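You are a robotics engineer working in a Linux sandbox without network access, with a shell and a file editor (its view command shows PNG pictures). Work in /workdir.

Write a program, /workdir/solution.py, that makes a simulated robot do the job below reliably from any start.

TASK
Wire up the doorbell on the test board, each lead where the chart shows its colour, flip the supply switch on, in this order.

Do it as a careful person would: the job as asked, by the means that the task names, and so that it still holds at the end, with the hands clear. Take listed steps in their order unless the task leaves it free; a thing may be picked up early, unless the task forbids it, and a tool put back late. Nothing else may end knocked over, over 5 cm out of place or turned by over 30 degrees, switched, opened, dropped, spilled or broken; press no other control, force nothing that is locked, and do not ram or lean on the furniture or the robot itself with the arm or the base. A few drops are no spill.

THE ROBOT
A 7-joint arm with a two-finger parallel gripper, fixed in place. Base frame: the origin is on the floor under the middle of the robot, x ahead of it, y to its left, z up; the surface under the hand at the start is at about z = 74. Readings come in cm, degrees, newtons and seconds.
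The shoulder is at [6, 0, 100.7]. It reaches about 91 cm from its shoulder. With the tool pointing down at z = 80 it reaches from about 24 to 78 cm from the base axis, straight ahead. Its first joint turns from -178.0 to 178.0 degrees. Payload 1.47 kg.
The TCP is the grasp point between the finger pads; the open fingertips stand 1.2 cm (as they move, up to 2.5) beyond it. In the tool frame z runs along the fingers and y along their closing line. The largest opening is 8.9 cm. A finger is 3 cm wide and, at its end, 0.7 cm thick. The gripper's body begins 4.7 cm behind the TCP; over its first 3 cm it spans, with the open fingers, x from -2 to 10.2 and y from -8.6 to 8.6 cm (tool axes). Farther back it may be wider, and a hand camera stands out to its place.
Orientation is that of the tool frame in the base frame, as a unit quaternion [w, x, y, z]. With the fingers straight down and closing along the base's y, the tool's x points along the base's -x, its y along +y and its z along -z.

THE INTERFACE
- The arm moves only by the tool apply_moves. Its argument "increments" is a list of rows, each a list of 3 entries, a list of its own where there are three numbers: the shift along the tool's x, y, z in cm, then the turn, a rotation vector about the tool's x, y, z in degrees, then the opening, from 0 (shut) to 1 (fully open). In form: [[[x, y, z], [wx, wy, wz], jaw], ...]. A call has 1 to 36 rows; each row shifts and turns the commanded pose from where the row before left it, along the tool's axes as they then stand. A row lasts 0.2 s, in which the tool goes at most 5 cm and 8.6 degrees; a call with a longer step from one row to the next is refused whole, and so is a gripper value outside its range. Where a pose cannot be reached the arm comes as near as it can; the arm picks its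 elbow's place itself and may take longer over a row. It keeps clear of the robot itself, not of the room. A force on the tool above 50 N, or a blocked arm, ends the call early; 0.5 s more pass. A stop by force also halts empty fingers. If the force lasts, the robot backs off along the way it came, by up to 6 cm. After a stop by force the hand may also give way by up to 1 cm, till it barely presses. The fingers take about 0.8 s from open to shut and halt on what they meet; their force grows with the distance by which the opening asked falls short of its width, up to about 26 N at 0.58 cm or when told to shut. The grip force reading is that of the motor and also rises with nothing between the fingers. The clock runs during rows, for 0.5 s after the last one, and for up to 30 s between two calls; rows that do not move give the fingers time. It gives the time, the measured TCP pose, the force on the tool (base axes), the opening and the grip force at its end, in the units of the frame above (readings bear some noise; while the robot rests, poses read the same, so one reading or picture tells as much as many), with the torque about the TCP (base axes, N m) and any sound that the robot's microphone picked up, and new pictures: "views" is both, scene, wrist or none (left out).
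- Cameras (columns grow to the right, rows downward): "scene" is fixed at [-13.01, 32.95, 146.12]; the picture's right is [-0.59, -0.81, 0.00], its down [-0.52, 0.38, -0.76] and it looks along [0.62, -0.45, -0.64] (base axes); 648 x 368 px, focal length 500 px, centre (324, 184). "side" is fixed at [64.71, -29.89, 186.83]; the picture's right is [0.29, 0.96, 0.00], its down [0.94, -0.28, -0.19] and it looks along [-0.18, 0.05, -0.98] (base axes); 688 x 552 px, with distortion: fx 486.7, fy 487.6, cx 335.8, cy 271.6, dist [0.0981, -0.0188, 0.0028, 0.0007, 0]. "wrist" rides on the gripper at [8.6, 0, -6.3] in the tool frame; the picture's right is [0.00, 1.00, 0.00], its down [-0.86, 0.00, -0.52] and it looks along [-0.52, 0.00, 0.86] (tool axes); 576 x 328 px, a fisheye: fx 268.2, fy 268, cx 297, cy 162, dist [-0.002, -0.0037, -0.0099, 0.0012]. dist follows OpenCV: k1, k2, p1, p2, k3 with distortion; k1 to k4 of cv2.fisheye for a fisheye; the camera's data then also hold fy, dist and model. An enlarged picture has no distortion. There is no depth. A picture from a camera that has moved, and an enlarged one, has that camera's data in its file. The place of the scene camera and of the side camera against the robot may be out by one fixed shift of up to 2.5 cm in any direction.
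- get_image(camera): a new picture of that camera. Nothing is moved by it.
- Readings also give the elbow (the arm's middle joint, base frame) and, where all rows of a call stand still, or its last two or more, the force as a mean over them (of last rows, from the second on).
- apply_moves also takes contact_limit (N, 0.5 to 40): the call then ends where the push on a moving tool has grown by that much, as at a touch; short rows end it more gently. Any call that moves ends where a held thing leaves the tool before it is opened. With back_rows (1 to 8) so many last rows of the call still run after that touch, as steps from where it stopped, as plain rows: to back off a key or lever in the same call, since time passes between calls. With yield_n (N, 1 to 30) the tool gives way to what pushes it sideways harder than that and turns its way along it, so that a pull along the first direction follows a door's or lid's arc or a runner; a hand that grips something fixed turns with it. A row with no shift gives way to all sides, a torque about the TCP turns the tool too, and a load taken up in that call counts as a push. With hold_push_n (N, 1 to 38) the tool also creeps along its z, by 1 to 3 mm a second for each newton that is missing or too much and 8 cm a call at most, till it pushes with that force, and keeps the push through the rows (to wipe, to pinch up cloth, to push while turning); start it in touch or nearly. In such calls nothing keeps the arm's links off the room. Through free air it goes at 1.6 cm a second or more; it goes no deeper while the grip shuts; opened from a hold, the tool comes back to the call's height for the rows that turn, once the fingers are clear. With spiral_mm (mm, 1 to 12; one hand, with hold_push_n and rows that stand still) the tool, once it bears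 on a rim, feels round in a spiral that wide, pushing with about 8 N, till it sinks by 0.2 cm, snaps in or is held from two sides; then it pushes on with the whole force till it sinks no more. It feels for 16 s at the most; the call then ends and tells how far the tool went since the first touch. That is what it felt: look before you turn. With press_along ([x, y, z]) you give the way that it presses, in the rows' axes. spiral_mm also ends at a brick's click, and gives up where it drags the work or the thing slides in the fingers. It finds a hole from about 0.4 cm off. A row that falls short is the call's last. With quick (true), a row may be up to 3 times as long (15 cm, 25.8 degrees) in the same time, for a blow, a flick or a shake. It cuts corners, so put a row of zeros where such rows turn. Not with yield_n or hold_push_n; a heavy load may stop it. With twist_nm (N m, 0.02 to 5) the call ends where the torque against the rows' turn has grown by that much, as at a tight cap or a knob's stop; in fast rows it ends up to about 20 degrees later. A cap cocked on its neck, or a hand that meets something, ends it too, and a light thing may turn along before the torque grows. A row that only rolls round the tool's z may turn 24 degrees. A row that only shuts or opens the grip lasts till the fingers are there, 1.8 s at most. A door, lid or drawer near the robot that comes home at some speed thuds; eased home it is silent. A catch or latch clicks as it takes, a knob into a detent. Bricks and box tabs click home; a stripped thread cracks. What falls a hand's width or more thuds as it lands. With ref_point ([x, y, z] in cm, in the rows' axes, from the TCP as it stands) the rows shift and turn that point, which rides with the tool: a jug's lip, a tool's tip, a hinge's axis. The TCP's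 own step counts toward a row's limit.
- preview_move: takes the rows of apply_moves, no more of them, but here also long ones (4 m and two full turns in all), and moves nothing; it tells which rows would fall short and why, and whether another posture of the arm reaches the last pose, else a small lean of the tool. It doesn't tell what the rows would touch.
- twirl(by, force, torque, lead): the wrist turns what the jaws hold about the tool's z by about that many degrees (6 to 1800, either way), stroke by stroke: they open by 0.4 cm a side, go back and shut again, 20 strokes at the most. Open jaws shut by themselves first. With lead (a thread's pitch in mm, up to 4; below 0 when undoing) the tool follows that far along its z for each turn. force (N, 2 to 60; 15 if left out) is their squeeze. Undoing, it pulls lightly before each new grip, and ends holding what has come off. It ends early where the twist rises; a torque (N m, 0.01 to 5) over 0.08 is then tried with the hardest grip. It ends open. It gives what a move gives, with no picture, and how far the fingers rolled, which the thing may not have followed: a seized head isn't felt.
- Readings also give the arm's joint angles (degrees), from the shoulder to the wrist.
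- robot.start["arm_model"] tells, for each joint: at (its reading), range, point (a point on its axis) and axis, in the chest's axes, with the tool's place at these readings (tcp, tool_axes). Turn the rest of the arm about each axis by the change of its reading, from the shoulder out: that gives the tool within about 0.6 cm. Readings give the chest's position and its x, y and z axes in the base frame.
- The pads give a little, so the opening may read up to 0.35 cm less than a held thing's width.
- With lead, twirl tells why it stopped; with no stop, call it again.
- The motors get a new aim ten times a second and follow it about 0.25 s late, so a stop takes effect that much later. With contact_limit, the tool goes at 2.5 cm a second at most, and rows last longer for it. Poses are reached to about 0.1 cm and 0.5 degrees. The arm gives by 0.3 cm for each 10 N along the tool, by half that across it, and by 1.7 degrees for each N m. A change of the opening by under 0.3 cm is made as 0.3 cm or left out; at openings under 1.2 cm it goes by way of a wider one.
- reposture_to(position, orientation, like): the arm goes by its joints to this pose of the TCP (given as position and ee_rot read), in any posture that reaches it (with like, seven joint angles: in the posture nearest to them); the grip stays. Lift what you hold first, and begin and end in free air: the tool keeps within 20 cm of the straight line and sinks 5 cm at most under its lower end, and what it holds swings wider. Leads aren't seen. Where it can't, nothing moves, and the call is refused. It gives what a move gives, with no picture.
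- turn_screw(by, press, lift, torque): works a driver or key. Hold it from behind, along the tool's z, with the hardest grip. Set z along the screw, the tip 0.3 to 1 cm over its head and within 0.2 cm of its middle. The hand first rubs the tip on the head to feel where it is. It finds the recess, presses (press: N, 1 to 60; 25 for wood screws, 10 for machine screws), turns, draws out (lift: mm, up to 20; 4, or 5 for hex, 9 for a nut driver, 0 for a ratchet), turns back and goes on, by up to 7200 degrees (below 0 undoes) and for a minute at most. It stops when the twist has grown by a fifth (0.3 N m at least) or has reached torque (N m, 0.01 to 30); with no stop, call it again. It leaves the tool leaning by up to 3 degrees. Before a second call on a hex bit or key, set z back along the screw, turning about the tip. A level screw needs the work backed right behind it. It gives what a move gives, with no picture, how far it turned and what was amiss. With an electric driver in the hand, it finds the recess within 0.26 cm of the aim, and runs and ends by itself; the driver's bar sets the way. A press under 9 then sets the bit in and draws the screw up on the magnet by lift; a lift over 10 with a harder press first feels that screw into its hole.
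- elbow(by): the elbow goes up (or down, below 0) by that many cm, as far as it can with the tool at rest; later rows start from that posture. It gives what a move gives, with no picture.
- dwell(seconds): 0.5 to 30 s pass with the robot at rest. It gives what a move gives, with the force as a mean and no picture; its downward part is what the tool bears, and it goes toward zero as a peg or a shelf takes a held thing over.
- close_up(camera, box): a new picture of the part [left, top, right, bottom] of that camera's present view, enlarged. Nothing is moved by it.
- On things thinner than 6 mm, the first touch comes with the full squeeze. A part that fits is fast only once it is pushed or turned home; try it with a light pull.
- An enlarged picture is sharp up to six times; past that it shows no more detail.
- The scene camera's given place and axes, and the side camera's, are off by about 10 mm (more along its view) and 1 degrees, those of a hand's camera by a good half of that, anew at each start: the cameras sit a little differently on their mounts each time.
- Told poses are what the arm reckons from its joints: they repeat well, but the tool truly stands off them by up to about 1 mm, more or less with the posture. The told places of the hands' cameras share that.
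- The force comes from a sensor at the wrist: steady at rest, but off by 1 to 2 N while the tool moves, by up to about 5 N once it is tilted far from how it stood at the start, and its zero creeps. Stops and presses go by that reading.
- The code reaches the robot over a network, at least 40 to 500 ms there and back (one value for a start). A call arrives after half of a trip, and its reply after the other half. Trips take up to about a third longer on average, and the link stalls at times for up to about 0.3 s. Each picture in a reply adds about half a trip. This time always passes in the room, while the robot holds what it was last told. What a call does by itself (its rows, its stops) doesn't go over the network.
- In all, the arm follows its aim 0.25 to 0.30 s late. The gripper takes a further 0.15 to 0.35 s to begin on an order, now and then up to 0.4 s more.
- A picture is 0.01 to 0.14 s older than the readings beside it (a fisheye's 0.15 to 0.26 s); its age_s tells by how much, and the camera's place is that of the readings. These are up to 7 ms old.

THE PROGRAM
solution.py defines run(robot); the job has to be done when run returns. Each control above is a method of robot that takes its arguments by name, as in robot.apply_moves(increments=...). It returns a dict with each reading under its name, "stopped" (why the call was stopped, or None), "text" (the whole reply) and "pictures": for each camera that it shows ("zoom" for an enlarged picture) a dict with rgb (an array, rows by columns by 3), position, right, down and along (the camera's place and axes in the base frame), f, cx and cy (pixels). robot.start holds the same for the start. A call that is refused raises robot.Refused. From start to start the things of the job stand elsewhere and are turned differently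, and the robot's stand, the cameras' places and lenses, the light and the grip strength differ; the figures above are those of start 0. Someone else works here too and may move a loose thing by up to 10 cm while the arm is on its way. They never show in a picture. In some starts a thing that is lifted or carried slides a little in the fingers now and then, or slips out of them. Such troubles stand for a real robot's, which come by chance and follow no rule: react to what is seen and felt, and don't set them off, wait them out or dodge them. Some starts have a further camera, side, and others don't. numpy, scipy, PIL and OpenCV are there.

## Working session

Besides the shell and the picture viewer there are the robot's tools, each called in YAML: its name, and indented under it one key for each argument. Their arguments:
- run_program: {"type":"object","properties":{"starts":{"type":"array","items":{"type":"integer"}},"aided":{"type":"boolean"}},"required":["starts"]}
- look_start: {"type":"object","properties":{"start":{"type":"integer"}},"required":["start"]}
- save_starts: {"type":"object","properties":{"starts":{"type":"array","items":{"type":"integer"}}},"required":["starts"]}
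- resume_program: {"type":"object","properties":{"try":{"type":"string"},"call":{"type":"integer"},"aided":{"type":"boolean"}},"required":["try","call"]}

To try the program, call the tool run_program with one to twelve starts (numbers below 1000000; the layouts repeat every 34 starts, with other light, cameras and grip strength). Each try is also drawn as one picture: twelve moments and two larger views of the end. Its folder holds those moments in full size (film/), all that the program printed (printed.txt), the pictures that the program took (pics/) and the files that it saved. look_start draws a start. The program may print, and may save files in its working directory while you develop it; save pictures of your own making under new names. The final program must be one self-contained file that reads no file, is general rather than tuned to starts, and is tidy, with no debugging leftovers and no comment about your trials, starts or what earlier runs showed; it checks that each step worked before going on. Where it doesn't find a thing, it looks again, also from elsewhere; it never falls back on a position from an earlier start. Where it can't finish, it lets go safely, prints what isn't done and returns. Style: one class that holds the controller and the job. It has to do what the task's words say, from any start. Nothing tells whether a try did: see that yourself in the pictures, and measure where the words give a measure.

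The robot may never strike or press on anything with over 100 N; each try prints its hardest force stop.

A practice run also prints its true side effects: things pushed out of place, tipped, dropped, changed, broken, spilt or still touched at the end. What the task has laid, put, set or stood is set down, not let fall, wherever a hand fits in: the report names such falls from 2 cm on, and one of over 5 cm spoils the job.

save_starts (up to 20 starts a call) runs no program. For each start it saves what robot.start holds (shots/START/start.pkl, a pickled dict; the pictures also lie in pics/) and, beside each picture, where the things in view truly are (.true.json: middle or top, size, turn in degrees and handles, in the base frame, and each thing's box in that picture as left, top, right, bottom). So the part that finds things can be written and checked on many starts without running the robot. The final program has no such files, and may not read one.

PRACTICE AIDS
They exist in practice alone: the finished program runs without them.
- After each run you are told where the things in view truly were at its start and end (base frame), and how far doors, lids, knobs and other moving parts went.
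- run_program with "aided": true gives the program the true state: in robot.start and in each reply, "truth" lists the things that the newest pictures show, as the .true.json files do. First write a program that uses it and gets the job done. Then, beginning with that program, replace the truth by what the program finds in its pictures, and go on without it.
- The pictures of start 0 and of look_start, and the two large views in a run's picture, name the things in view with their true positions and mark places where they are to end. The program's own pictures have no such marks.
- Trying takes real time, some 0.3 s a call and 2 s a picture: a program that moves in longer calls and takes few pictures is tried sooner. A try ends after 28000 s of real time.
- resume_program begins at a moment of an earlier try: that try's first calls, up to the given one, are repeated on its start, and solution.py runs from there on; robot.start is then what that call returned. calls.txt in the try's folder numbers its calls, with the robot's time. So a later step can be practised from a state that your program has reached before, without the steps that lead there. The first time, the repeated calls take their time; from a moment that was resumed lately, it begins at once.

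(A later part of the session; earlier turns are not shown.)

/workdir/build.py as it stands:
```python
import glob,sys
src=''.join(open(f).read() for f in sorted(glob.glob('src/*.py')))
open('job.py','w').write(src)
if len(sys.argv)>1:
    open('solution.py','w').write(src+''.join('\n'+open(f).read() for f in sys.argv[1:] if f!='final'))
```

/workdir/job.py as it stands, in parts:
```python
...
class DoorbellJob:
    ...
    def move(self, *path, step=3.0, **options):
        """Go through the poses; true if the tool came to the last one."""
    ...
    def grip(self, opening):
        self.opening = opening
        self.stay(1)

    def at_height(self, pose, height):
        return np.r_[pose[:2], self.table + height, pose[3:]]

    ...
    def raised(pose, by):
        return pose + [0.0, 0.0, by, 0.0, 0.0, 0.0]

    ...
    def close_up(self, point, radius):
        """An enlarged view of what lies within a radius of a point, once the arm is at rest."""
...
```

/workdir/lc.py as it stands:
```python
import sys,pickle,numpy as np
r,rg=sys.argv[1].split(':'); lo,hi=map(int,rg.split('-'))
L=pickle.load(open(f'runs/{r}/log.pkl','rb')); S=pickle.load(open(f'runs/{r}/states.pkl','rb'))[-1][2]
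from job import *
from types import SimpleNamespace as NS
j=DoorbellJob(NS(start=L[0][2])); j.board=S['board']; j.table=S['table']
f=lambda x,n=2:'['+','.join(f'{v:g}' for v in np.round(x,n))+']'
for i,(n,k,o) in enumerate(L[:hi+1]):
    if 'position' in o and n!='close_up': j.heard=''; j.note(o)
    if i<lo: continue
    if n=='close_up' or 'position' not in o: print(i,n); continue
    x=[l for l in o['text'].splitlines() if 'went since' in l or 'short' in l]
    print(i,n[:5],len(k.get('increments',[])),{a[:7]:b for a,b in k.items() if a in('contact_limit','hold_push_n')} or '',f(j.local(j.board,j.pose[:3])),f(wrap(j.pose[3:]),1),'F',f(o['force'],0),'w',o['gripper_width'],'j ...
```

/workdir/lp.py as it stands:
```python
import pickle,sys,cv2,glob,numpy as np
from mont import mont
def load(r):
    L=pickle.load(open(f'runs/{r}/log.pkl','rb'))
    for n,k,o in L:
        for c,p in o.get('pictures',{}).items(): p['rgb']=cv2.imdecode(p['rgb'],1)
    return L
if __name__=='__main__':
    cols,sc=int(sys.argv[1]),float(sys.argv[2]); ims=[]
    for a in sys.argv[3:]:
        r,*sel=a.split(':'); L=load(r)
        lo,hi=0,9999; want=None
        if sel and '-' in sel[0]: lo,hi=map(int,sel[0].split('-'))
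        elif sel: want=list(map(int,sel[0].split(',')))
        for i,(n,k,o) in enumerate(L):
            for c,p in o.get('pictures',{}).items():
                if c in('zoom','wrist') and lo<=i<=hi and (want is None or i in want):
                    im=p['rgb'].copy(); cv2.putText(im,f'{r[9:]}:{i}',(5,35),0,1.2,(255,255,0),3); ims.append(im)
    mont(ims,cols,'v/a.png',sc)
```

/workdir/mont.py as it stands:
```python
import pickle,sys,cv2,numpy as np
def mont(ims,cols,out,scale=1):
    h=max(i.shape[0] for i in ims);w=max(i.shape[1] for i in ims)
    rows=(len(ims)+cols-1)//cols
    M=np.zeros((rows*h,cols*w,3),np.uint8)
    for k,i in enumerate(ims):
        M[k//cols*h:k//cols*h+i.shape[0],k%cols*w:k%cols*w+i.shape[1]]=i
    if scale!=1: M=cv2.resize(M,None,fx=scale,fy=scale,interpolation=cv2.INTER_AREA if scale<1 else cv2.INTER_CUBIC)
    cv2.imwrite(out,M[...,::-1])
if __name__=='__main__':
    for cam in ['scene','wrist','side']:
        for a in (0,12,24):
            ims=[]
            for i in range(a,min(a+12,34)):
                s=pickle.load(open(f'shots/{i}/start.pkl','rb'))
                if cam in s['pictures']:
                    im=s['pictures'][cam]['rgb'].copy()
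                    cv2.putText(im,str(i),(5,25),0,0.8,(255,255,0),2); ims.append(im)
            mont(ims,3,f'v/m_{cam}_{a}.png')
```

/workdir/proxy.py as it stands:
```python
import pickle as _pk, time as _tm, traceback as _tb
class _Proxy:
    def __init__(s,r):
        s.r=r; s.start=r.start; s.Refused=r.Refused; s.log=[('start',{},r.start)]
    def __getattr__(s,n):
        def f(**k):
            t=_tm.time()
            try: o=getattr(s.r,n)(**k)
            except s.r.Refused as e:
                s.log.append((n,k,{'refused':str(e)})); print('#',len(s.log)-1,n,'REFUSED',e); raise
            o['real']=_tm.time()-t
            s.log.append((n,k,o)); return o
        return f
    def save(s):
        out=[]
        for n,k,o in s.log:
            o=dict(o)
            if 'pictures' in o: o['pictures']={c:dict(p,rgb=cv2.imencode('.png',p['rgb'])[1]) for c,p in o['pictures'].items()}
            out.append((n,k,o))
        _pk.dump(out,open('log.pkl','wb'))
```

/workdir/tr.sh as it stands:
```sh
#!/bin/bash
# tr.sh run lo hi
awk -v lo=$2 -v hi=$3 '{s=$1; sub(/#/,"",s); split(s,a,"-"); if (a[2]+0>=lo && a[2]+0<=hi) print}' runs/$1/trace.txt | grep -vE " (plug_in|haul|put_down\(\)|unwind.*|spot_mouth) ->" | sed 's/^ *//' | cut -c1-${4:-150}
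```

run_program:
  starts: [785834,465112,321841,369942,317155,230200,427659,632581,723571,783100,366944,264050]

```text
start 785834: the program ran to its end; ended at 875 s after 501 calls; force stops 0; side effects: none; picture: runs/026_start785834/film.png
truly, at the start (base frame, cm): patch lead middle [45.8, 34.3, 74.3]; banana plug middle [54.7, 44.6, 74.6], turned -54.0 degrees; banana plug middle [58.3, 39.6, 74.6], turned -54.0 degrees; patch lead middle [66.0, 20.5, 78.2]; banana plug middle [77.4, 23.0, 74.6], turned -91.0 degrees; banana plug middle [77.3, 16.8, 74.6], turned -91.0 degrees; patch lead middle [51.6, -30.5, 74.3]; banana plug middle [64.9, -28.1, 74.6], turned -93.0 degrees; banana plug middle [64.6, -34.3, 74.6], turned -93.0 degrees; patch lead middle [51.2, -50.9, 74.3]; banana plug middle [61.0, -41.6, 74.6], turned -60.0 degrees; banana plug middle [64.1, -46.9, 74.6], turned -60.0 degrees; supply switch middle [61.7, 5.7, 84.0], turned to -26.0 degrees (shut -26.0, open 26.0)
truly, at the end (base frame, cm): patch lead middle [43.5, 10.4, 76.3]; banana plug middle [56.3, 13.7, 79.0], turned -90.0 degrees; banana plug middle [56.3, 7.1, 79.0], turned -90.0 degrees; patch lead middle [45.3, 6.9, 76.6]; banana plug middle [56.3, 18.5, 79.0], turned -89.0 degrees; banana plug middle [56.3, -4.3, 79.0], turned -90.0 degrees; patch lead middle [46.6, -6.6, 76.2]; banana plug middle [56.3, -15.7, 79.0], turned -90.0 degrees; banana plug middle [56.3, 2.3, 79.0], turned -90.0 degrees; patch lead middle [43.6, -14.8, 76.4]; banana plug middle [56.3, -9.1, 79.0], turned -90.0 degrees; banana plug middle [56.3, -20.5, 79.0], turned -90.0 degrees; supply switch middle [61.7, 3.7, 84.0], turned to 25.9 degrees (shut -26.0, open 26.0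)
truly, parts that move: supply switch turns from -26 (shut) to 26 (open) degrees: -26 at the start, -26 to 25.9 on the way, 25.9 at the end
The doorbell is wired as charted and the supply is on.
blaP blaP redP redP yelP yelP bluH0 bluP bluH8 (feel_in@429) bluP (-0.05,-0.03) (-0.01,0.01) (0.09,0.03) (feel_in@476) (0.01,0.03) (0.00,0.00) | real 664

start 465112: the program ran to its end; ended at 790 s after 444 calls; force stops 0; side effects: none; picture: runs/026_start465112/film.png
truly, at the start (base frame, cm): patch lead middle [45.8, 34.3, 74.3]; banana plug middle [54.7, 44.6, 74.6], turned -54.0 degrees; banana plug middle [58.3, 39.6, 74.6], turned -54.0 degrees; patch lead middle [66.0, 20.5, 78.2]; banana plug middle [77.4, 23.0, 74.6], turned -91.0 degrees; banana plug middle [77.3, 16.8, 74.6], turned -91.0 degrees; patch lead middle [51.6, -30.5, 74.3]; banana plug middle [64.9, -28.1, 74.6], turned -93.0 degrees; banana plug middle [64.6, -34.3, 74.6], turned -93.0 degrees; patch lead middle [51.2, -50.9, 74.3]; banana plug middle [61.0, -41.6, 74.6], turned -60.0 degrees; banana plug middle [64.1, -46.9, 74.6], turned -60.0 degrees; supply switch middle [61.8, 5.7, 84.0], turned to -26.0 degrees (shut -26.0, open 26.0)
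truly, at the end (base frame, cm): patch lead middle [43.5, 11.2, 76.4]; banana plug middle [56.3, 13.7, 79.0], turned -90.0 degrees; banana plug middle [56.3, 7.1, 79.0], turned -90.0 degrees; patch lead middle [47.3, 7.0, 77.9]; banana plug middle [56.3, 18.5, 79.0], turned 91.0 degrees; banana plug middle [56.3, -4.3, 79.0], turned -169.0 degrees; patch lead middle [45.7, -6.1, 77.2]; banana plug middle [56.3, -15.7, 79.0], turned -90.0 degrees; banana plug middle [56.3, 2.3, 79.0], turned -90.0 degrees; patch lead middle [43.6, -14.9, 76.4]; banana plug middle [56.3, -9.1, 79.0], turned -90.0 degrees; banana plug middle [56.3, -20.5, 79.0], turned -90.0 degrees; supply switch middle [61.8, 3.7, 84.0], turned to 25.9 degrees (shut -26.0, open 26.0)
truly, parts that move: supply switch turns from -26 (shut) to 26 (open) degrees: -26 at the start, -26 to 25.9 on the way, 25.9 at the end
The doorbell is wired as charted and the supply is on.
bluH0 (feel_in@70) bluP bluP blaP blaP redP redP yelP yelP (-0.07,-0.03) (-0.03,-0.01) (-0.01,0.03) (0.01,0.03) | real 623

start 321841: the program ran to its end; ended at 1025 s after 513 calls; force stops 0; side effects: none; picture: runs/026_start321841/film.png
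truly, at the start (base frame, cm): patch lead middle [58.9, 37.9, 74.3]; banana plug middle [70.5, 45.0, 74.6], turned -71.0 degrees; banana plug middle [72.4, 39.2, 74.6], turned -71.0 degrees; patch lead middle [56.1, 33.2, 74.3]; banana plug middle [69.5, 34.8, 74.7], turned -99.0 degrees; banana plug middle [68.8, 28.6, 74.6], turned -97.0 degrees; patch lead middle [62.4, -27.1, 74.7]; banana plug middle [73.3, -18.6, 74.6], turned -81.0 degrees; banana plug middle [74.3, -24.7, 74.6], turned -81.0 degrees; patch lead middle [60.8, -40.0, 74.3]; banana plug middle [74.0, -36.9, 74.6], turned -90.0 degrees; banana plug middle [74.0, -43.1, 74.6], turned -90.0 degrees; supply switch middle [61.7, 5.7, 84.0], turned to -26.0 degrees (shut -26.0, open 26.0)
truly, at the end (base frame, cm): patch lead middle [44.9, 7.0, 76.3]; banana plug middle [56.3, 13.7, 79.0], turned -90.0 degrees; banana plug middle [56.3, 7.1, 79.0], turned -90.0 degrees; patch lead middle [47.9, 7.1, 76.9]; banana plug middle [56.3, -4.3, 79.0], turned -90.0 degrees; banana plug middle [56.3, 18.5, 79.0], turned -90.0 degrees; patch lead middle [47.3, -9.6, 77.2]; banana plug middle [56.3, -15.7, 79.0], turned -90.0 degrees; banana plug middle [56.3, 2.3, 79.0], turned -90.0 degrees; patch lead middle [44.9, -10.8, 76.4]; banana plug middle [56.3, -9.1, 79.0], turned -90.0 degrees; banana plug middle [56.3, -20.5, 79.0], turned -90.0 degrees; supply switch middle [61.7, 3.7, 84.0], turned to 25.9 degrees (shut -26.0, open 26.0)
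truly, parts that move: supply switch turns from -26 (shut) to 26 (open) degrees: -26 at the start, -26 to 25.9 on the way, 25.9 at the end
The doorbell is wired as charted and the supply is on.
yelH0 yelP yelP bluP bluP blaP (feel_in@283) (feel_in@306) blaP redP (take@404) redP! (take@415) redP! (take@426) redP! redH12 redP (0.01,-0.03) (-0.03,0.01) (-0.07,0.03) (0.01,0.01) | real 732

start 369942: the program ran to its end; ended at 790 s after 421 calls; force stops 0; side effects: none; picture: runs/026_start369942/film.png
truly, at the start (base frame, cm): patch lead middle [41.5, 53.1, 74.3]; banana plug middle [54.8, 50.8, 74.6], turned -113.0 degrees; banana plug middle [52.4, 45.1, 74.6], turned -113.0 degrees; patch lead middle [40.7, 39.6, 74.3]; banana plug middle [54.2, 38.7, 74.6], turned -107.0 degrees; banana plug middle [52.4, 32.8, 74.6], turned -107.0 degrees; patch lead middle [56.1, -23.2, 74.3]; banana plug middle [66.5, -15.7, 74.6], turned -119.0 degrees; banana plug middle [63.5, -21.1, 74.6], turned -119.0 degrees; patch lead middle [49.0, -39.5, 74.3]; banana plug middle [62.3, -36.6, 74.6], turned -91.0 degrees; banana plug middle [62.1, -42.8, 74.6], turned -91.0 degrees; supply switch middle [51.7, 10.7, 84.0], turned to -26.0 degrees (shut -26.0, open 26.0); wiring chart middle [78.8, 11.8, 87.3], turned -70.0 degrees
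truly, at the end (base frame, cm): patch lead middle [33.4, 14.9, 76.4]; banana plug middle [46.3, 18.7, 79.0], turned -90.0 degrees; banana plug middle [46.3, 12.1, 79.0], turned -90.0 degrees; patch lead middle [37.0, 14.2, 76.2]; banana plug middle [46.3, 0.7, 79.0], turned -90.0 degrees; banana plug middle [46.3, 23.5, 79.0], turned -90.0 degrees; patch lead middle [36.6, -6.1, 76.5]; banana plug middle [46.3, 7.3, 79.0], turned -90.0 degrees; banana plug middle [46.3, -10.7, 79.0], turned -90.0 degrees; patch lead middle [33.6, -10.0, 76.4]; banana plug middle [46.3, -4.1, 79.0], turned -90.0 degrees; banana plug middle [46.3, -15.5, 79.0], turned -90.0 degrees; supply switch middle [51.7, 8.7, 84.0], turned to 25.9 degrees (shut -26.0, open 26.0); wiring chart middle [78.8, 11.8, 87.3], turned -70.0 degrees
truly, parts that move: supply switch turns from -26 (shut) to 26 (open) degrees: -26 at the start, -26 to 25.9 on the way, 25.9 at the end
The doorbell is wired as charted and the supply is on.
redH0 redP redP yelP yelP bluP bluP blaP blaP (0.01,-0.03) (-0.02,0.02) (0.01,0.02) (0.01,0.01) | real 588

start 317155: the program ran to its end; ended at 859 s after 448 calls; force stops 0; side effects: none; picture: runs/026_start317155/film.png
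truly, at the start (base frame, cm): patch lead middle [53.9, 34.5, 74.3]; banana plug middle [66.9, 39.3, 74.6], turned -82.0 degrees; banana plug middle [67.0, 33.5, 74.7], turned -76.0 degrees; patch lead middle [63.9, 27.0, 74.4]; banana plug middle [77.3, 26.9, 74.6], turned -103.0 degrees; banana plug middle [76.0, 20.7, 74.6], turned -106.0 degrees; patch lead middle [45.1, -36.4, 74.3]; banana plug middle [58.6, -35.8, 74.6], turned -101.0 degrees; banana plug middle [57.5, -41.9, 74.6], turned -101.0 degrees; patch lead middle [66.9, -42.4, 74.3]; banana plug middle [78.8, -35.4, 74.6], turned -79.0 degrees; banana plug middle [80.0, -41.5, 74.6], turned -79.0 degrees; supply switch middle [61.7, 0.7, 84.0], turned to -26.0 degrees (shut -26.0, open 26.0)
truly, at the end (base frame, cm): patch lead middle [44.9, 4.4, 76.9]; banana plug middle [56.3, 8.7, 79.0], turned -90.0 degrees; banana plug middle [56.3, 2.1, 79.0], turned -90.0 degrees; patch lead middle [46.0, 3.3, 77.5]; banana plug middle [56.3, -9.3, 79.0], turned -90.0 degrees; banana plug middle [56.3, 13.5, 79.0], turned -17.0 degrees; patch lead middle [45.7, -11.6, 76.7]; banana plug middle [56.3, -20.7, 79.0], turned -90.0 degrees; banana plug middle [56.3, -2.7, 79.0], turned -90.0 degrees; patch lead middle [43.7, -20.9, 76.4]; banana plug middle [56.3, -14.1, 79.0], turned -90.0 degrees; banana plug middle [56.3, -25.5, 79.0], turned -90.0 degrees; supply switch middle [61.7, -1.3, 84.0], turned to 25.9 degrees (shut -26.0, open 26.0)
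truly, parts that move: supply switch turns from -26 (shut) to 26 (open) degrees: -26 at the start, -26 to 25.9 on the way, 25.9 at the end
# 232 reposture_to REFUSED it found no way there; nothing moved
The doorbell is wired as charted and the supply is on.
blaP blaP bluP (take@171) bluH11! bluH8 bluP redP redP yelH0 yelP yelP (0.03,-0.03) (-0.05,0.01) (0.01,0.03) (0.03,0.03) | real 688

start 230200: the program ran to its end; ended at 1079 s after 540 calls; force stops 0; side effects: none; picture: runs/026_start230200/film.png
truly, at the start (base frame, cm): patch lead middle [63.9, 37.3, 74.5]; banana plug middle [72.7, 47.1, 74.6], turned -57.0 degrees; banana plug middle [76.8, 42.5, 74.6], turned -58.0 degrees; patch lead middle [64.9, 33.6, 74.3]; banana plug middle [78.3, 36.1, 74.6], turned -91.0 degrees; banana plug middle [77.9, 30.4, 74.6], turned -88.0 degrees; patch lead middle [53.3, -27.9, 74.3]; banana plug middle [66.0, -23.1, 74.6], turned -83.0 degrees; banana plug middle [66.8, -29.3, 74.6], turned -83.0 degrees; patch lead middle [62.7, -35.1, 74.3]; banana plug middle [76.6, -36.9, 74.6], turned -126.0 degrees; banana plug middle [72.9, -41.9, 74.6], turned -126.0 degrees; supply switch middle [61.7, 10.7, 84.0], turned to -26.0 degrees (shut -26.0, open 26.0)
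truly, at the end (base frame, cm): patch lead middle [44.0, 14.7, 76.6]; banana plug middle [56.3, 12.1, 79.0], turned -90.0 degrees; banana plug middle [56.3, 18.7, 79.0], turned -90.0 degrees; patch lead middle [45.5, 11.9, 76.5]; banana plug middle [56.3, 23.5, 79.0], turned -90.0 degrees; banana plug middle [56.3, 0.7, 79.0], turned -90.0 degrees; patch lead middle [46.1, -1.4, 76.4]; banana plug middle [56.3, -10.7, 79.0], turned -90.0 degrees; banana plug middle [56.3, 7.3, 79.0], turned -90.0 degrees; patch lead middle [44.4, -7.7, 76.6]; banana plug middle [56.3, -15.5, 79.0], turned 90.0 degrees; banana plug middle [56.3, -4.1, 79.0], turned -90.0 degrees; supply switch middle [61.7, 8.7, 84.0], turned to 25.9 degrees (shut -26.0, open 26.0)
truly, parts that move: supply switch turns from -26 (shut) to 26 (open) degrees: -26 at the start, -26 to 25.9 on the way, 25.9 at the end
The doorbell is wired as charted and the supply is on.
bluH0 bluP bluH15 bluH5 bluP blaP (carry@212) blaH6! blaH0 blaP (feel_in@324) redP redP yelH0 (feel_in@436) yelP yelP (0.03,-0.05) (-0.03,-0.01) (0.01,0.01) (-0.01,0.01) | real 775

start 427659: the program ran to its end; ended at 973 s after 459 calls; force stops 0; side effects: none; picture: runs/026_start427659/film.png
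truly, at the start (base frame, cm): patch lead middle [70.2, 26.3, 74.3]; banana plug middle [83.7, 27.4, 74.6], turned -99.0 degrees; banana plug middle [82.8, 21.3, 74.6], turned -99.0 degrees; patch lead middle [54.6, 26.8, 74.3]; banana plug middle [68.1, 27.7, 74.7], turned -99.0 degrees; banana plug middle [67.1, 21.6, 74.6], turned -99.0 degrees; patch lead middle [64.2, -32.6, 74.3]; banana plug middle [78.1, -31.4, 74.6], turned -118.0 degrees; patch lead middle [59.3, -51.0, 74.3]; banana plug middle [70.3, -43.1, 74.6], turned -68.0 degrees; banana plug middle [72.6, -48.9, 74.6], turned -68.0 degrees; supply switch middle [66.8, 0.7, 84.0], turned to -26.0 degrees (shut -26.0, open 26.0)
truly, at the end (base frame, cm): patch lead middle [48.4, 5.6, 76.3]; banana plug middle [61.3, 8.7, 79.0], turned -90.0 degrees; banana plug middle [61.3, 2.1, 79.0], turned -90.0 degrees; patch lead middle [51.8, 2.0, 76.7]; banana plug middle [61.3, -9.3, 79.0], turned -90.0 degrees; banana plug middle [61.3, 13.5, 79.0], turned -90.0 degrees; patch lead middle [57.0, -11.2, 78.8]; banana plug middle [61.3, -20.7, 79.0], turned 85.0 degrees; banana plug middle [61.3, -2.7, 79.0], turned -90.0 degrees; patch lead middle [48.6, -20.1, 76.4]; banana plug middle [61.3, -14.1, 79.0], turned -90.0 degrees; banana plug middle [61.3, -25.5, 79.0], turned -90.0 degrees; supply switch middle [66.8, -1.3, 84.0], turned to 25.9 degrees (shut -26.0, open 26.0)
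truly, parts that move: supply switch turns from -26 (shut) to 26 (open) degrees: -26 at the start, -26 to 25.9 on the way, 25.9 at the end
The doorbell is wired as charted and the supply is on.
redH0 redP redP yelH0 yelP yelP bluP bluP blaH0 blaP blaP (-0.01,-0.06) (-0.01,0.03) (0.01,0.01) (0.01,0.03) | real 691

start 632581: the program ran to its end; ended at 1298 s after 722 calls; force stops 2, the hardest at 61 N; side effects: none; picture: runs/026_start632581/film.png
truly, at the start (base frame, cm): patch lead middle [57.2, 20.8, 74.3]; banana plug middle [69.5, 25.9, 74.6], turned -88.0 degrees; banana plug middle [70.8, 19.8, 74.7], turned -81.0 degrees; patch lead middle [58.7, 16.9, 74.4]; banana plug middle [72.7, 13.7, 74.6], turned -117.0 degrees; banana plug middle [68.4, 8.6, 74.6], turned -108.0 degrees; patch lead middle [49.9, -47.4, 74.3]; banana plug middle [63.3, -45.4, 74.6], turned -95.0 degrees; banana plug middle [62.8, -51.6, 74.6], turned -95.0 degrees; patch lead middle [44.3, -69.1, 74.3]; banana plug middle [54.4, -60.0, 74.6], turned -61.0 degrees; banana plug middle [57.4, -65.4, 74.6], turned -61.0 degrees; supply switch middle [56.8, -9.3, 84.0], turned to -26.0 degrees (shut -26.0, open 26.0)
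truly, at the end (base frame, cm): patch lead middle [47.3, -2.3, 79.0]; banana plug middle [51.3, -7.9, 79.0], turned 95.0 degrees; banana plug middle [51.3, -1.3, 79.0], turned 90.0 degrees; patch lead middle [45.6, -3.1, 77.3]; banana plug middle [51.3, -19.3, 79.0], turned -90.0 degrees; banana plug middle [51.3, 3.5, 79.0], turned 90.0 degrees; patch lead middle [40.8, -21.8, 76.6]; banana plug middle [51.3, -30.7, 79.0], turned -90.0 degrees; banana plug middle [51.3, -12.7, 79.0], turned -90.0 degrees; patch lead middle [38.6, -29.8, 76.4]; banana plug middle [51.3, -24.1, 79.0], turned -90.0 degrees; banana plug middle [51.3, -35.5, 79.0], turned -90.0 degrees; supply switch middle [56.8, -11.3, 84.0], turned to 25.9 degrees (shut -26.0, open 26.0)
truly, parts that move: supply switch turns from -26 (shut) to 26 (open) degrees: -26 at the start, -26 to 25.9 on the way, 25.9 at the end
The doorbell is wired as charted and the supply is on.
redH0 redP redP bluP bluP blaP (carry@275) blaH7! (take@291) blaH0! (take@302) blaH0! (take@315) blaH0! (take@328) blaH0! (take@341) blaH0! (take@354) blaH0! (take@367) blaH0! (carry@383) blaH4! blaP yelH0 yelP yelP (-0.04) (-0.03,0.01) (0.05,0.01) (-0.00,-0.00) bluH5 (feel_in@605) (aim_pin@614) bluP! bluP (0.01,-0.03) (-0.05,-0.01) (0.07,0.01) (feel_in@699) (-0.01,0.01) (-0.01,0.01) | real 1047

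start 723571: the program ran to its end; ended at 906 s after 504 calls; force stops 0; side effects: none; picture: runs/026_start723571/film.png
truly, at the start (base frame, cm): patch lead middle [42.9, 23.5, 74.3]; banana plug middle [55.8, 27.6, 74.6], turned -86.0 degrees; banana plug middle [56.3, 21.4, 74.6], turned -86.0 degrees; patch lead middle [55.7, 24.8, 74.4]; banana plug middle [69.2, 25.7, 74.6], turned -103.0 degrees; banana plug middle [67.8, 19.7, 74.6], turned -103.0 degrees; patch lead middle [54.5, -40.9, 74.3]; banana plug middle [68.0, -39.9, 74.6], turned -99.0 degrees; banana plug middle [67.1, -46.0, 74.6], turned -99.0 degrees; patch lead middle [67.0, -43.6, 74.3]; banana plug middle [80.8, -41.2, 74.6], turned -109.0 degrees; banana plug middle [78.8, -47.0, 74.6], turned -109.0 degrees; supply switch middle [61.7, -4.3, 84.0], turned to -26.0 degrees (shut -26.0, open 26.0)
truly, at the end (base frame, cm): patch lead middle [43.4, 0.5, 76.4]; banana plug middle [56.3, 3.7, 79.0], turned -90.0 degrees; banana plug middle [56.3, -2.9, 79.0], turned -90.0 degrees; patch lead middle [47.6, -1.9, 76.5]; banana plug middle [56.3, -14.3, 79.0], turned -90.0 degrees; banana plug middle [56.3, 8.5, 79.0], turned -90.0 degrees; patch lead middle [47.5, -19.3, 77.1]; banana plug middle [56.3, -25.7, 79.0], turned -90.0 degrees; banana plug middle [56.3, -7.7, 79.0], turned -89.0 degrees; patch lead middle [47.6, -29.0, 76.9]; banana plug middle [56.3, -30.5, 79.0], turned -90.0 degrees; banana plug middle [56.3, -19.1, 79.0], turned -90.0 degrees; supply switch middle [61.7, -6.3, 84.0], turned to 25.9 degrees (shut -26.0, open 26.0)
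truly, parts that move: supply switch turns from -26 (shut) to 26 (open) degrees: -26 at the start, -26 to 25.9 on the way, 25.9 at the end
The doorbell is wired as charted and the supply is on.
bluP bluP blaP blaP redH11 yelH0 redP redP yelP (take@368) yelH8! (carry@384) yelH8! (take@399) yelH5! yelH8 yelH5 yelP (0.01,-0.03) (-0.01,0.05) (0.01,0.05) (0.02,0.02) | real 741

start 783100: the program ran to its end; ended at 955 s after 488 calls; force stops 0; side effects: none; picture: runs/026_start783100/film.png
truly, at the start (base frame, cm): patch lead middle [47.8, 45.9, 74.3]; banana plug middle [61.1, 48.4, 74.6], turned -93.0 degrees; banana plug middle [60.8, 42.2, 74.6], turned -93.0 degrees; patch lead middle [66.5, 26.5, 74.3]; banana plug middle [76.7, 32.8, 74.6], turned -51.0 degrees; banana plug middle [80.5, 27.9, 74.6], turned -51.0 degrees; patch lead middle [56.8, -33.6, 74.3]; banana plug middle [69.6, -29.1, 74.6], turned -76.0 degrees; banana plug middle [69.9, -32.9, 74.6], turned -78.0 degrees; patch lead middle [65.9, -41.5, 74.3]; banana plug middle [79.5, -42.0, 74.6], turned -103.0 degrees; banana plug middle [77.8, -48.0, 74.6], turned -106.0 degrees; supply switch middle [66.8, 5.7, 84.0], turned to -26.0 degrees (shut -26.0, open 26.0)
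truly, at the end (base frame, cm): patch lead middle [48.6, 10.0, 76.1]; banana plug middle [61.3, 13.7, 79.0], turned -90.0 degrees; banana plug middle [61.3, 7.1, 79.0], turned -90.0 degrees; patch lead middle [49.7, 6.1, 77.2]; banana plug middle [61.3, -4.3, 79.0], turned -90.0 degrees; banana plug middle [61.3, 18.5, 79.0], turned 90.0 degrees; patch lead middle [50.7, -6.5, 76.7]; banana plug middle [61.3, -15.7, 79.0], turned -90.0 degrees; banana plug middle [61.3, 2.3, 79.0], turned -90.0 degrees; patch lead middle [48.5, -14.4, 76.4]; banana plug middle [61.3, -9.1, 79.0], turned -90.0 degrees; banana plug middle [61.3, -20.5, 79.0], turned -90.0 degrees; supply switch middle [66.8, 3.7, 84.0], turned to 25.9 degrees (shut -26.0, open 26.0)
truly, parts that move: supply switch turns from -26 (shut) to 26 (open) degrees: -26 at the start, -26 to 25.9 on the way, 25.9 at the end
The doorbell is wired as charted and the supply is on.
redP redP yelH11 yelP yelP blaP blaP bluH0 bluP (take@385) bluH19! bluH24 bluH0 bluP (-0.03,-0.05) (-0.06,-0.00) (0.00,0.00) (-0.05,-0.03) | real 704

start 366944: the program ran to its end; ended at 911 s after 437 calls; force stops 0; side effects: none; picture: runs/026_start366944/film.png
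truly, at the start (base frame, cm): patch lead middle [55.2, 26.2, 74.3]; banana plug middle [67.0, 30.2, 74.6], turned -69.0 degrees; banana plug middle [69.2, 24.4, 74.6], turned -69.0 degrees; patch lead middle [36.3, 21.3, 74.3]; banana plug middle [49.8, 23.0, 74.6], turned -96.0 degrees; banana plug middle [49.1, 16.8, 74.6], turned -96.0 degrees; patch lead middle [57.8, -39.6, 74.3]; banana plug middle [69.3, -32.4, 74.6], turned -71.0 degrees; banana plug middle [71.3, -38.3, 74.6], turned -71.0 degrees; patch lead middle [52.3, -56.0, 74.3]; banana plug middle [61.2, -45.8, 74.6], turned -54.0 degrees; banana plug middle [64.8, -50.9, 74.6], turned -55.0 degrees; supply switch middle [51.7, -4.3, 84.0], turned to -26.0 degrees (shut -26.0, open 26.0)
truly, at the end (base frame, cm): patch lead middle [34.2, 3.7, 76.3]; banana plug middle [46.3, 3.7, 79.0], turned -90.0 degrees; banana plug middle [46.3, -2.9, 79.0], turned -90.0 degrees; patch lead middle [34.8, -2.2, 77.4]; banana plug middle [46.3, -14.3, 79.0], turned -90.0 degrees; banana plug middle [46.3, 8.5, 79.0], turned 90.0 degrees; patch lead middle [34.9, -18.6, 77.6]; banana plug middle [46.3, -25.7, 79.0], turned -90.0 degrees; banana plug middle [46.3, -7.7, 79.0], turned -90.0 degrees; patch lead middle [33.6, -25.0, 76.3]; banana plug middle [46.3, -19.1, 79.0], turned -90.0 degrees; banana plug middle [46.3, -30.5, 79.0], turned -90.0 degrees; supply switch middle [51.7, -6.3, 84.0], turned to 25.9 degrees (shut -26.0, open 26.0); wiring chart middle [80.3, -4.4, 87.3], turned -103.0 degrees
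truly, parts that move: supply switch turns from -26 (shut) to 26 (open) degrees: -26 at the start, -26 to 25.9 on the way, 25.9 at the end
The doorbell is wired as charted and the supply is on.
blaP blaP bluP bluP yelP (take@254) yelH5! yelH7 yelP redP redP (-0.01,-0.05) (-0.05,-0.01) (-0.00,-0.00) (0.00,0.00) | real 656

start 264050: the program ran to its end; ended at 780 s after 429 calls; force stops 0; side effects: none; picture: runs/026_start264050/film.png
truly, at the start (base frame, cm): patch lead middle [59.1, 36.3, 74.3]; banana plug middle [72.3, 39.1, 74.6], turned -91.0 degrees; banana plug middle [72.2, 32.9, 74.6], turned -91.0 degrees; patch lead middle [60.2, 25.8, 74.8]; banana plug middle [72.7, 29.4, 74.6], turned -82.0 degrees; banana plug middle [73.6, 23.3, 74.6], turned -82.0 degrees; patch lead middle [39.9, -39.5, 74.3]; banana plug middle [50.6, -31.1, 74.6], turned -65.0 degrees; banana plug middle [53.2, -36.7, 74.6], turned -65.0 degrees; patch lead middle [53.3, -45.5, 74.3]; banana plug middle [66.8, -43.5, 74.6], turned -95.0 degrees; banana plug middle [66.2, -49.6, 74.6], turned -95.0 degrees; supply switch middle [56.7, 5.7, 84.0], turned to -26.0 degrees (shut -26.0, open 26.0); wiring chart middle [81.6, -6.5, 87.3], turned -86.0 degrees
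truly, at the end (base frame, cm): patch lead middle [38.5, 10.8, 76.3]; banana plug middle [51.3, 13.7, 79.0], turned -90.0 degrees; banana plug middle [51.3, 7.1, 79.0], turned -90.0 degrees; patch lead middle [42.3, 6.7, 76.8]; banana plug middle [51.3, -4.3, 79.0], turned -90.0 degrees; banana plug middle [51.3, 18.5, 79.0], turned -90.0 degrees; patch lead middle [40.8, -6.7, 76.6]; banana plug middle [51.3, -15.7, 79.0], turned -90.0 degrees; banana plug middle [51.3, 2.3, 79.0], turned -90.0 degrees; patch lead middle [38.6, -15.0, 76.4]; banana plug middle [51.3, -9.1, 79.0], turned -90.0 degrees; banana plug middle [51.3, -20.5, 79.0], turned -90.0 degrees; supply switch middle [56.7, 3.7, 84.0], turned to 25.9 degrees (shut -26.0, open 26.0)
truly, parts that move: supply switch turns from -26 (shut) to 26 (open) degrees: -26 at the start, -26 to 25.9 on the way, 25.9 at the end
The doorbell is wired as charted and the supply is on.
bluP bluP blaH0 blaP blaP redP redP yelH0 yelP yelP (0.01,-0.01) (-0.03,0.02) (0.02,0.02) (0.02,0.02) | real 593
```

View /workdir/runs/026_start632581/film.png

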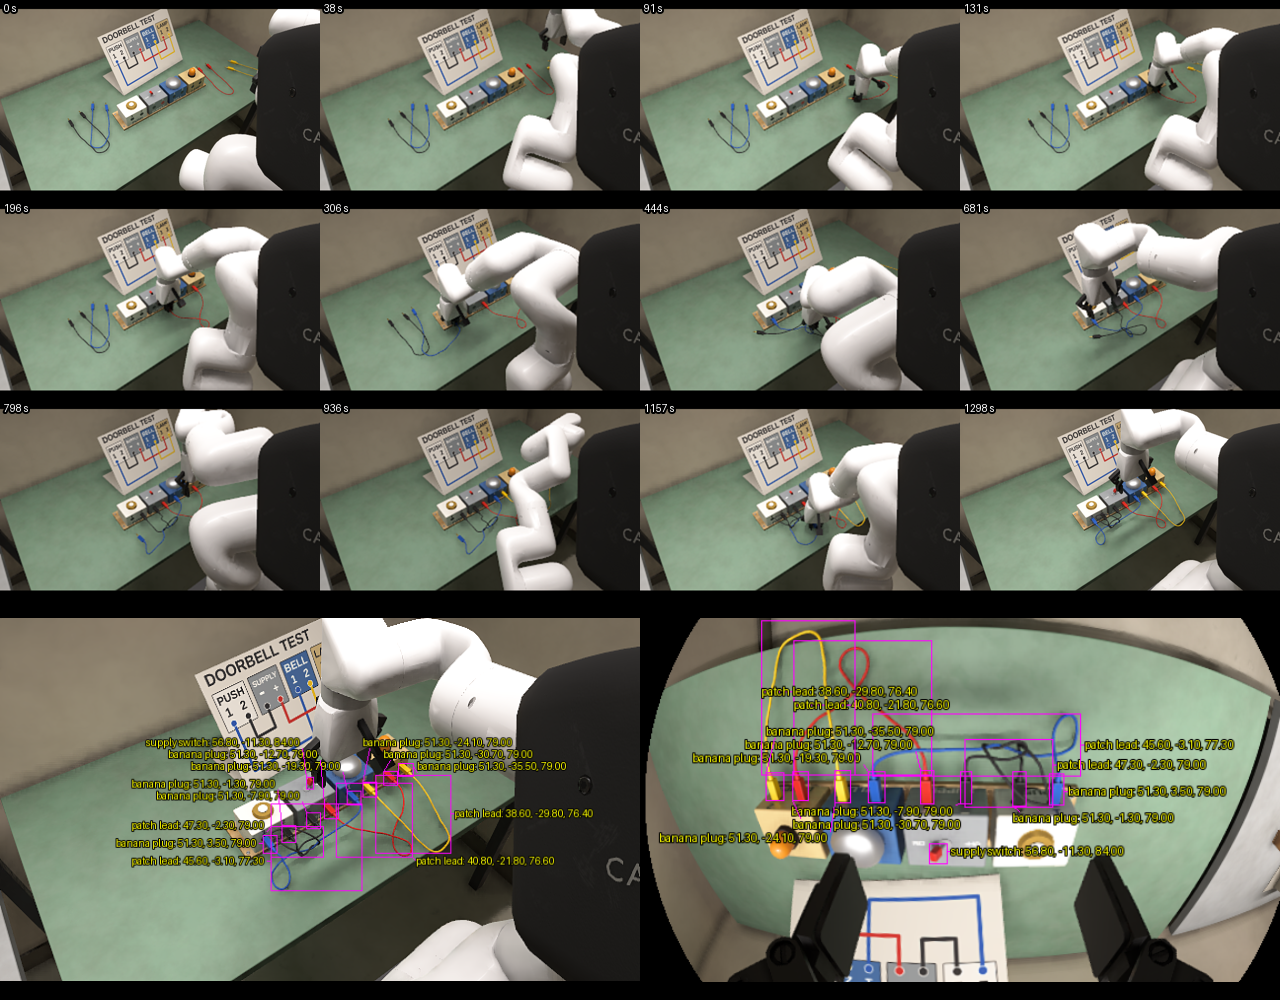

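```bash
cd /workdir && ./tr.sh 026_start632581 215 400 190; python3 - <<'E'
import pickle,numpy as np
L=pickle.load(open('runs/026_start632581/log.pkl','rb'))
for i,(n,k,o) in enumerate(L):
    if o.get('stopped') and 'contact_limit' not in k or ('force' in o and np.linalg.norm(o['force'])>27): print(i,n,o.get('force'),o.get('stopped'))
E
```

```text
#204-219 feel_in -> True w1.28
#196-219 push_in -> True w1.28
#225-224 spot_leads -> <black[4,29,38]0.85 black[-1,31,55]0.85> w8.88
#222-224 next_plan() -> <black cost 12 rope 0 at [-1,31,55,0,0] open 3.0 goal None> w8.88
#228-227 spot_leads -> <black[4,29,38]1.00 black[-1,31,58]0.98> w2.96
#228-231 touch_down -> 0.00 w2.96
#225-232 take -> True w1.31
#235-234 spot_pin -> <[-4,0.04,1.88] 0.5> w1.31
#225-234 pick_plug -> <[-4,0.04,1.88] 0.5> w1.31
#235-237 carry -> True w1.31
#241-240 spot_pin -> <[-4,0.05,1.87] 0.9> w1.31
#238-245 aim_pin -> <[-3.95,0.05,1.83] 0.9> w1.28
#246-260 feel_in -> True w1.28
#238-260 push_in -> True w1.28
#266-265 spot_leads -> <black[-1,25,51]0.83> w8.88
#263-265 next_plan() -> <black cost 102 rope 8 at [-6,19,37,0,0] open 2.6 goal [-16,30]> w8.88
#269-268 spot_leads -> <> w2.64
#269-272 touch_down -> -0.00 w2.64
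#266-273 take -> True w0.29
#274-275 carry -> False w0.29
#284-283 spot_leads -> <black[-6,22,61]0.83> w8.88
#281-283 next_plan() -> <black cost 17 rope 0 at [-6,21,96,-30,8] open 4.2 goal [-12,24]> w8.88
#287-286 spot_leads -> <black[-6,22,60]0.90> w4.19
#287-289 touch_down -> 3.73 w4.19
#284-291 take -> False w4.19
#295-294 spot_leads -> <black[-6,21,62]0.83> w8.83
#292-294 next_plan() -> <black cost 31 rope 0 at [-7,21,27,30,0] open 4.2 goal [-12,24]> w8.83
#298-297 spot_leads -> <black[-6,22,60]0.91> w4.16
#298-300 touch_down -> 3.93 w4.16
#295-302 take -> False w4.16
#306-305 spot_leads -> <black[-6,21,61]0.82> w8.88
#303-305 next_plan() -> <black cost 55 rope 0 at [-6,21,276,30,-8] open 4.2 goal [-12,24]> w8.88
#311-310 spot_leads -> <black[-6,21,63]0.86> w4.24
#311-313 touch_down -> 3.73 w4.24
#306-315 take -> False w4.24
#319-318 spot_leads -> <black[-6,21,62]0.84> w8.88
#316-318 next_plan() -> <black cost 86 rope 0 at [-6,21,97,-30,8] open 4.2 goal [-12,24]> w8.88
#324-323 spot_leads -> <black[-6,22,60]0.86> w4.24
#324-326 touch_down -> 3.70 w4.24
#319-328 take -> False w4.24
#332-331 spot_leads -> <black[-6,21,61]0.82> w8.88
#329-331 next_plan() -> <black cost 106 rope 0 at [-6,21,276,30,-8] open 4.2 goal [-12,24]> w8.88
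#337-336 spot_leads -> <black[-6,21,63]0.84> w4.24
#337-339 touch_down -> 3.67 w4.24
#332-341 take -> False w4.24
#345-344 spot_leads -> <black[-6,21,61]0.84> w8.88
#342-344 next_plan() -> <black cost 137 rope 0 at [-6,21,96,-30,8] open 4.2 goal [-12,24]> w8.88
#350-349 spot_leads -> <black[-6,22,60]0.86> w4.16
#350-352 touch_down -> 3.72 w4.16
#345-354 take -> False w4.16
#358-357 spot_leads -> <black[-6,21,62]0.82> w8.88
#355-357 next_plan() -> <black cost 157 rope 0 at [-6,21,277,30,-8] open 4.2 goal [-12,24]> w8.88
#363-362 spot_leads -> <black[-6,22,62]0.85> w4.19
#363-365 touch_down -> 3.56 w4.19
#358-367 take -> False w4.19
#371-370 spot_leads -> <black[-6,21,61]0.82> w8.88
#368-370 next_plan() -> <black cost 178 rope 5 at [-8,18,68,10,0] open 2.6 goal [-16,28]> w8.88
#376-375 spot_leads -> <> w2.59
#376-379 touch_down -> -0.03 w2.64
#371-380 take -> True w0.32
#381-383 carry -> False w0.32
#399-398 spot_leads -> <black[-14,11,46]0.94> w8.83
#393-398 next_plan() -> <black cost -43 rope 0 at [-14,11,46,0,0] open 3.0 goal None> w8.83
393 apply_moves [6.9, 2.1, -16.6] stopped in row 8: the force on the tool passed its limit at 61 N (the readings are from after the stop); the commanded pose is now the measured one
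394 apply_moves [8.1, -0.5, -17.5] stopped in row 3: the force on the tool passed its limit at 59 N (the readings are from after the stop); the commanded pose is now the measured one
```

```bash
cd /workdir && python3 lc.py 026_start632581:273-291 60; python3 lc.py 026_start632581:380-398 60; python3 lp.py 3 0.65 026_start632581:265,283,286,370,375,398
```

```text
273 apply 1  [-6,18.84,2.61] [36.8,-0.1,-0.3] F [-0,0,-0] w 0.29 j7 123 el 127  
274 apply 5 {'contact': 6.0} [-6.02,18.83,3.76] [36.8,-0.1,-0.3] F [-0,0,-4] w 0.29 j7 125 el 128 stopped in row 1: the force on the tool changed by as much a 
275 apply 2 {'contact': 9.0} [-5.87,18.86,2.77] [36.8,0,-0.4] F [-0,0,-0] w 0.29 j7 123 el 127  
276 apply 12 {'contact': 6.0} [-9.95,16.83,2.7] [36.8,-0.1,-0.3] F [1,0,-0] w 0.29 j7 125 el 129  
277 apply 1  [-9.95,16.81,2.6] [36.8,-0.1,-0.3] F [-0,0,-0] w 2.8 j7 125 el 129  
278 apply 5 {'contact': 5.0} [-9.9,16.8,9.3] [37.1,0.1,-0.1] F [1,1,-2] w 2.8 j7 126 el 129 stopped in row 3: the force on the tool changed by as much a 
279 apply 4 {'contact': 8.0} [-7.72,19.04,3.59] [37,0,-0.3] F [-1,0,-0] w 2.8 j7 128 el 128  
280 apply 5 {'contact': 5.0} [-7.73,19.1,14.08] [37,0.1,-0.3] F [-1,0,-0] w 2.8 j7 165 el 129  
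281 apply 7  [-11.43,18.44,25.76] [1.7,-10.1,0] F [0,0,-0] w 8.88 j7 175 el 130  
282 dwell 0  [-11.42,18.45,25.75] [1.8,-10.1,0] F [-0,-0,-0] w 8.88 j7 175 el 130  
283 close_up
284 apply 17  [-6.07,21.42,11.98] [95.6,-30,8] F [-1,-0,-0] w 4.19 j7 125 el 129  
285 dwell 0  [-6.06,21.39,12] [95.4,-30.1,8] F [-1,-0,-0] w 4.19 j7 125 el 129  
286 close_up
287 apply 3  [-6.07,21.4,8.18] [94.8,-30,8.3] F [-1,-0,0] w 4.19 j7 130 el 128  
288 apply 17 {'contact': 5.0} [-6.04,21.53,6.89] [95.1,-30.4,7.7] F [-2,0,2] w 4.19 j7 133 el 127 stopped in row 7: the force on the tool changed by as much a 
289 apply 2  [-6.1,21.49,6.94] [95,-30.2,7.8] F [-2,1,1] w 4.19 j7 132 el 127  
290 apply 1  [-6.09,21.49,6.94] [95,-30.2,7.8] F [-2,1,1] w 4.19 j7 132 el 127  
291 apply 4 {'contact': 5.0} [-6.07,21.45,13.88] [94.9,-30.2,7.8] F [-1,-0,-0] w 4.19 j7 124 el 129  
380 apply 1  [-8.06,17.69,2.84] [67.6,10.1,0] F [0,-1,1] w 0.32 j7 88 el 129  
381 apply 2 {'contact': 6.0} [-8.18,17.63,4.39] [67.7,10,0.1] F [0,-0,-2] w 0.32 j7 91 el 130  
382 apply 6 {'contact': 6.0} [-13,24.21,4.52] [67.6,10.1,0] F [2,-2,-1] w 0.32 j7 103 el 130 stopped in row 4: the force on the tool changed by as much a 
383 apply 3 {'contact': 9.0} [-10.16,20.16,4.4] [67.7,10.1,0] F [-1,-0,-1] w 0.32 j7 96 el 130  
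384 apply 6 {'contact': 6.0} [-10.11,20.16,3.01] [67.7,10.2,-0.1] F [-0,-0,1] w 0.32 j7 92 el 130  
385 apply 1  [-10.13,20.14,2.89] [67.7,10.2,-0.1] F [-0,-0,-0] w 2.8 j7 92 el 130  
386 apply 5 {'contact': 5.0} [-10.14,20.19,9.78] [67.6,10.2,0.1] F [1,-1,-4] w 2.8 j7 104 el 130 stopped in row 3: the force on the tool changed by as much a 
387 apply 3 {'contact': 5.0} [-10.13,20.16,10.2] [67.6,10.2,0.1] F [1,-1,-4] w 2.8 j7 104 el 130 stopped in row 1: the force on the tool changed by as much a 
388 apply 2 {'contact': 8.0} [-10.52,20.18,10.54] [67.4,10,0.3] F [4,-2,-8] w 2.85 j7 105 el 130  
389 apply 3 {'contact': 5.0} [-10.59,20.23,11.67] [67.3,10,0.7] F [3,-2,-8] w 2.85 j7 106 el 130 stopped in row 2: the force on the tool changed by as much a 
390 apply 2 {'contact': 8.0} [-11.95,19.92,11.43] [67.6,9.9,0.1] F [7,-2,-11] w 2.88 j7 106 el 130  
391 apply 2 {'contact': 5.0} [-12.03,19.91,11.62] [67.3,9.8,0.5] F [5,-2,-9] w 2.88 j7 106 el 130 stopped in row 1: the force on the tool changed by as much a 
392 apply 3 {'contact': 8.0} [-13.04,19.89,11.56] [67.6,9.5,0.7] F [5,-1,-8] w 2.88 j7 106 el 130 stopped in row 2: the force on the tool changed by as much a 
393 apply 12  [-14.54,19.48,16.69] [30.4,-6,5.7] F [7,2,-17] w 8.32 j7 150 el 130 stopped in row 8: the force on the tool passed its limit at  
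394 apply 4  [-14.89,19.66,17.61] [31.3,-8.1,9.9] F [8,-0,-18] w 8.13 j7 147 el 130 stopped in row 3: the force on the tool passed its limit at  
395 repos 0  [3.5,19.72,30.06] [4.4,0.1,-0] F [-0,0,-0] w 8.16 j7 175 el 129  heard: pop, thud
396 apply 6  [-14.86,18.46,25.83] [1.8,-9.9,0] F [0,0,-0] w 8.83 j7 157 el 126  
397 dwell 0  [-14.83,18.45,25.83] [1.8,-10,0] F [0,0,-0] w 8.83 j7 157 el 126  
398 close_up
```

View /workdir/v/a.png

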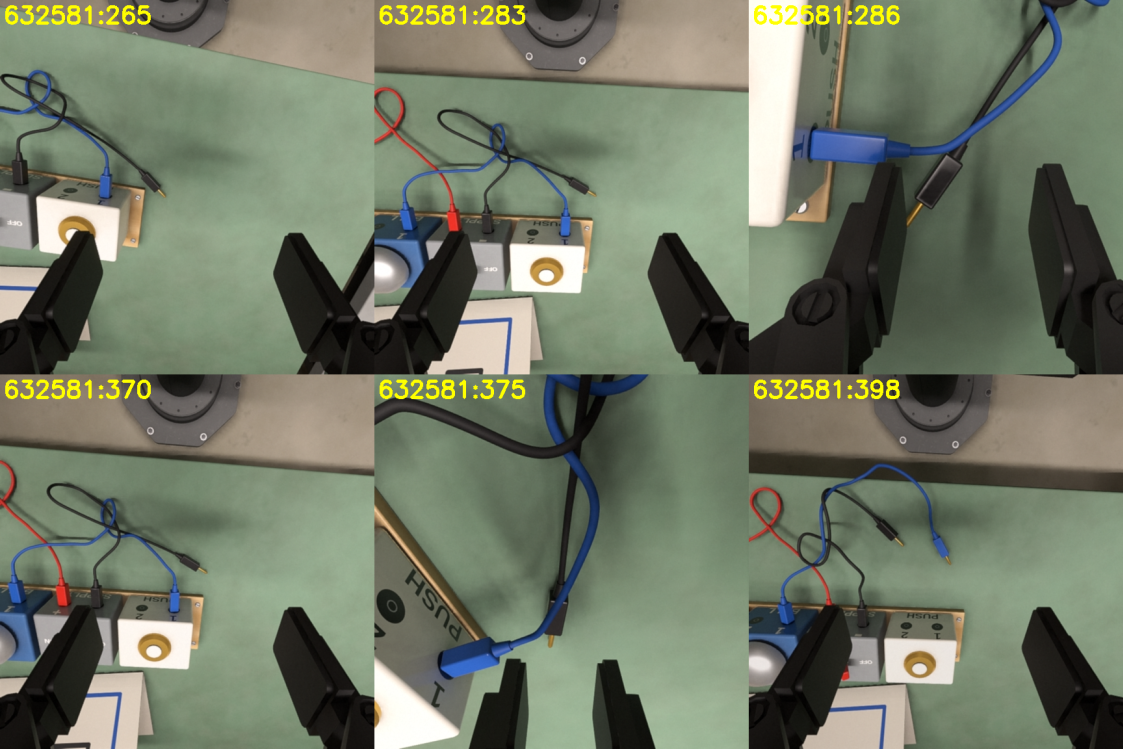

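```bash
cd /workdir && cat > e7.py <<'E'
def exp(j,r):
    j.move(j.at_height(j.pose,14.0),contact_limit=5.0)
    print(j.pose,j.force,j.torque)
    r.get_image(camera='wrist')
    p=r.get_image(camera='scene')['pictures']['scene']
    d=j.pose[:3]-p['position']; u=p['cx']+p['f']*(d@p['right'])/(d@p['along']); v=p['cy']+p['f']*(d@p['down'])/(d@p['along'])
    box=[int(u-70),int(v-50),int(u+70),int(v+60)]
    r.close_up(camera='scene',box=box)
    j.move(j.raised(j.pose,-2.5),contact_limit=5.0); print(j.pose,j.force,j.torque)
    r.get_image(camera='wrist'); r.close_up(camera='scene',box=box)
    j.grip(7.0); print(j.pose,j.force,j.torque)
    r.get_image(camera='wrist'); r.close_up(camera='scene',box=box)
    print(j.move(j.at_height(j.pose,16.0),contact_limit=5.0)); print(j.pose,j.force,j.torque)
    r.get_image(camera='wrist'); r.close_up(camera='scene',box=box)
E
python3 mkres.py e7.py 026_start632581:385
```

```text
(no output)
```

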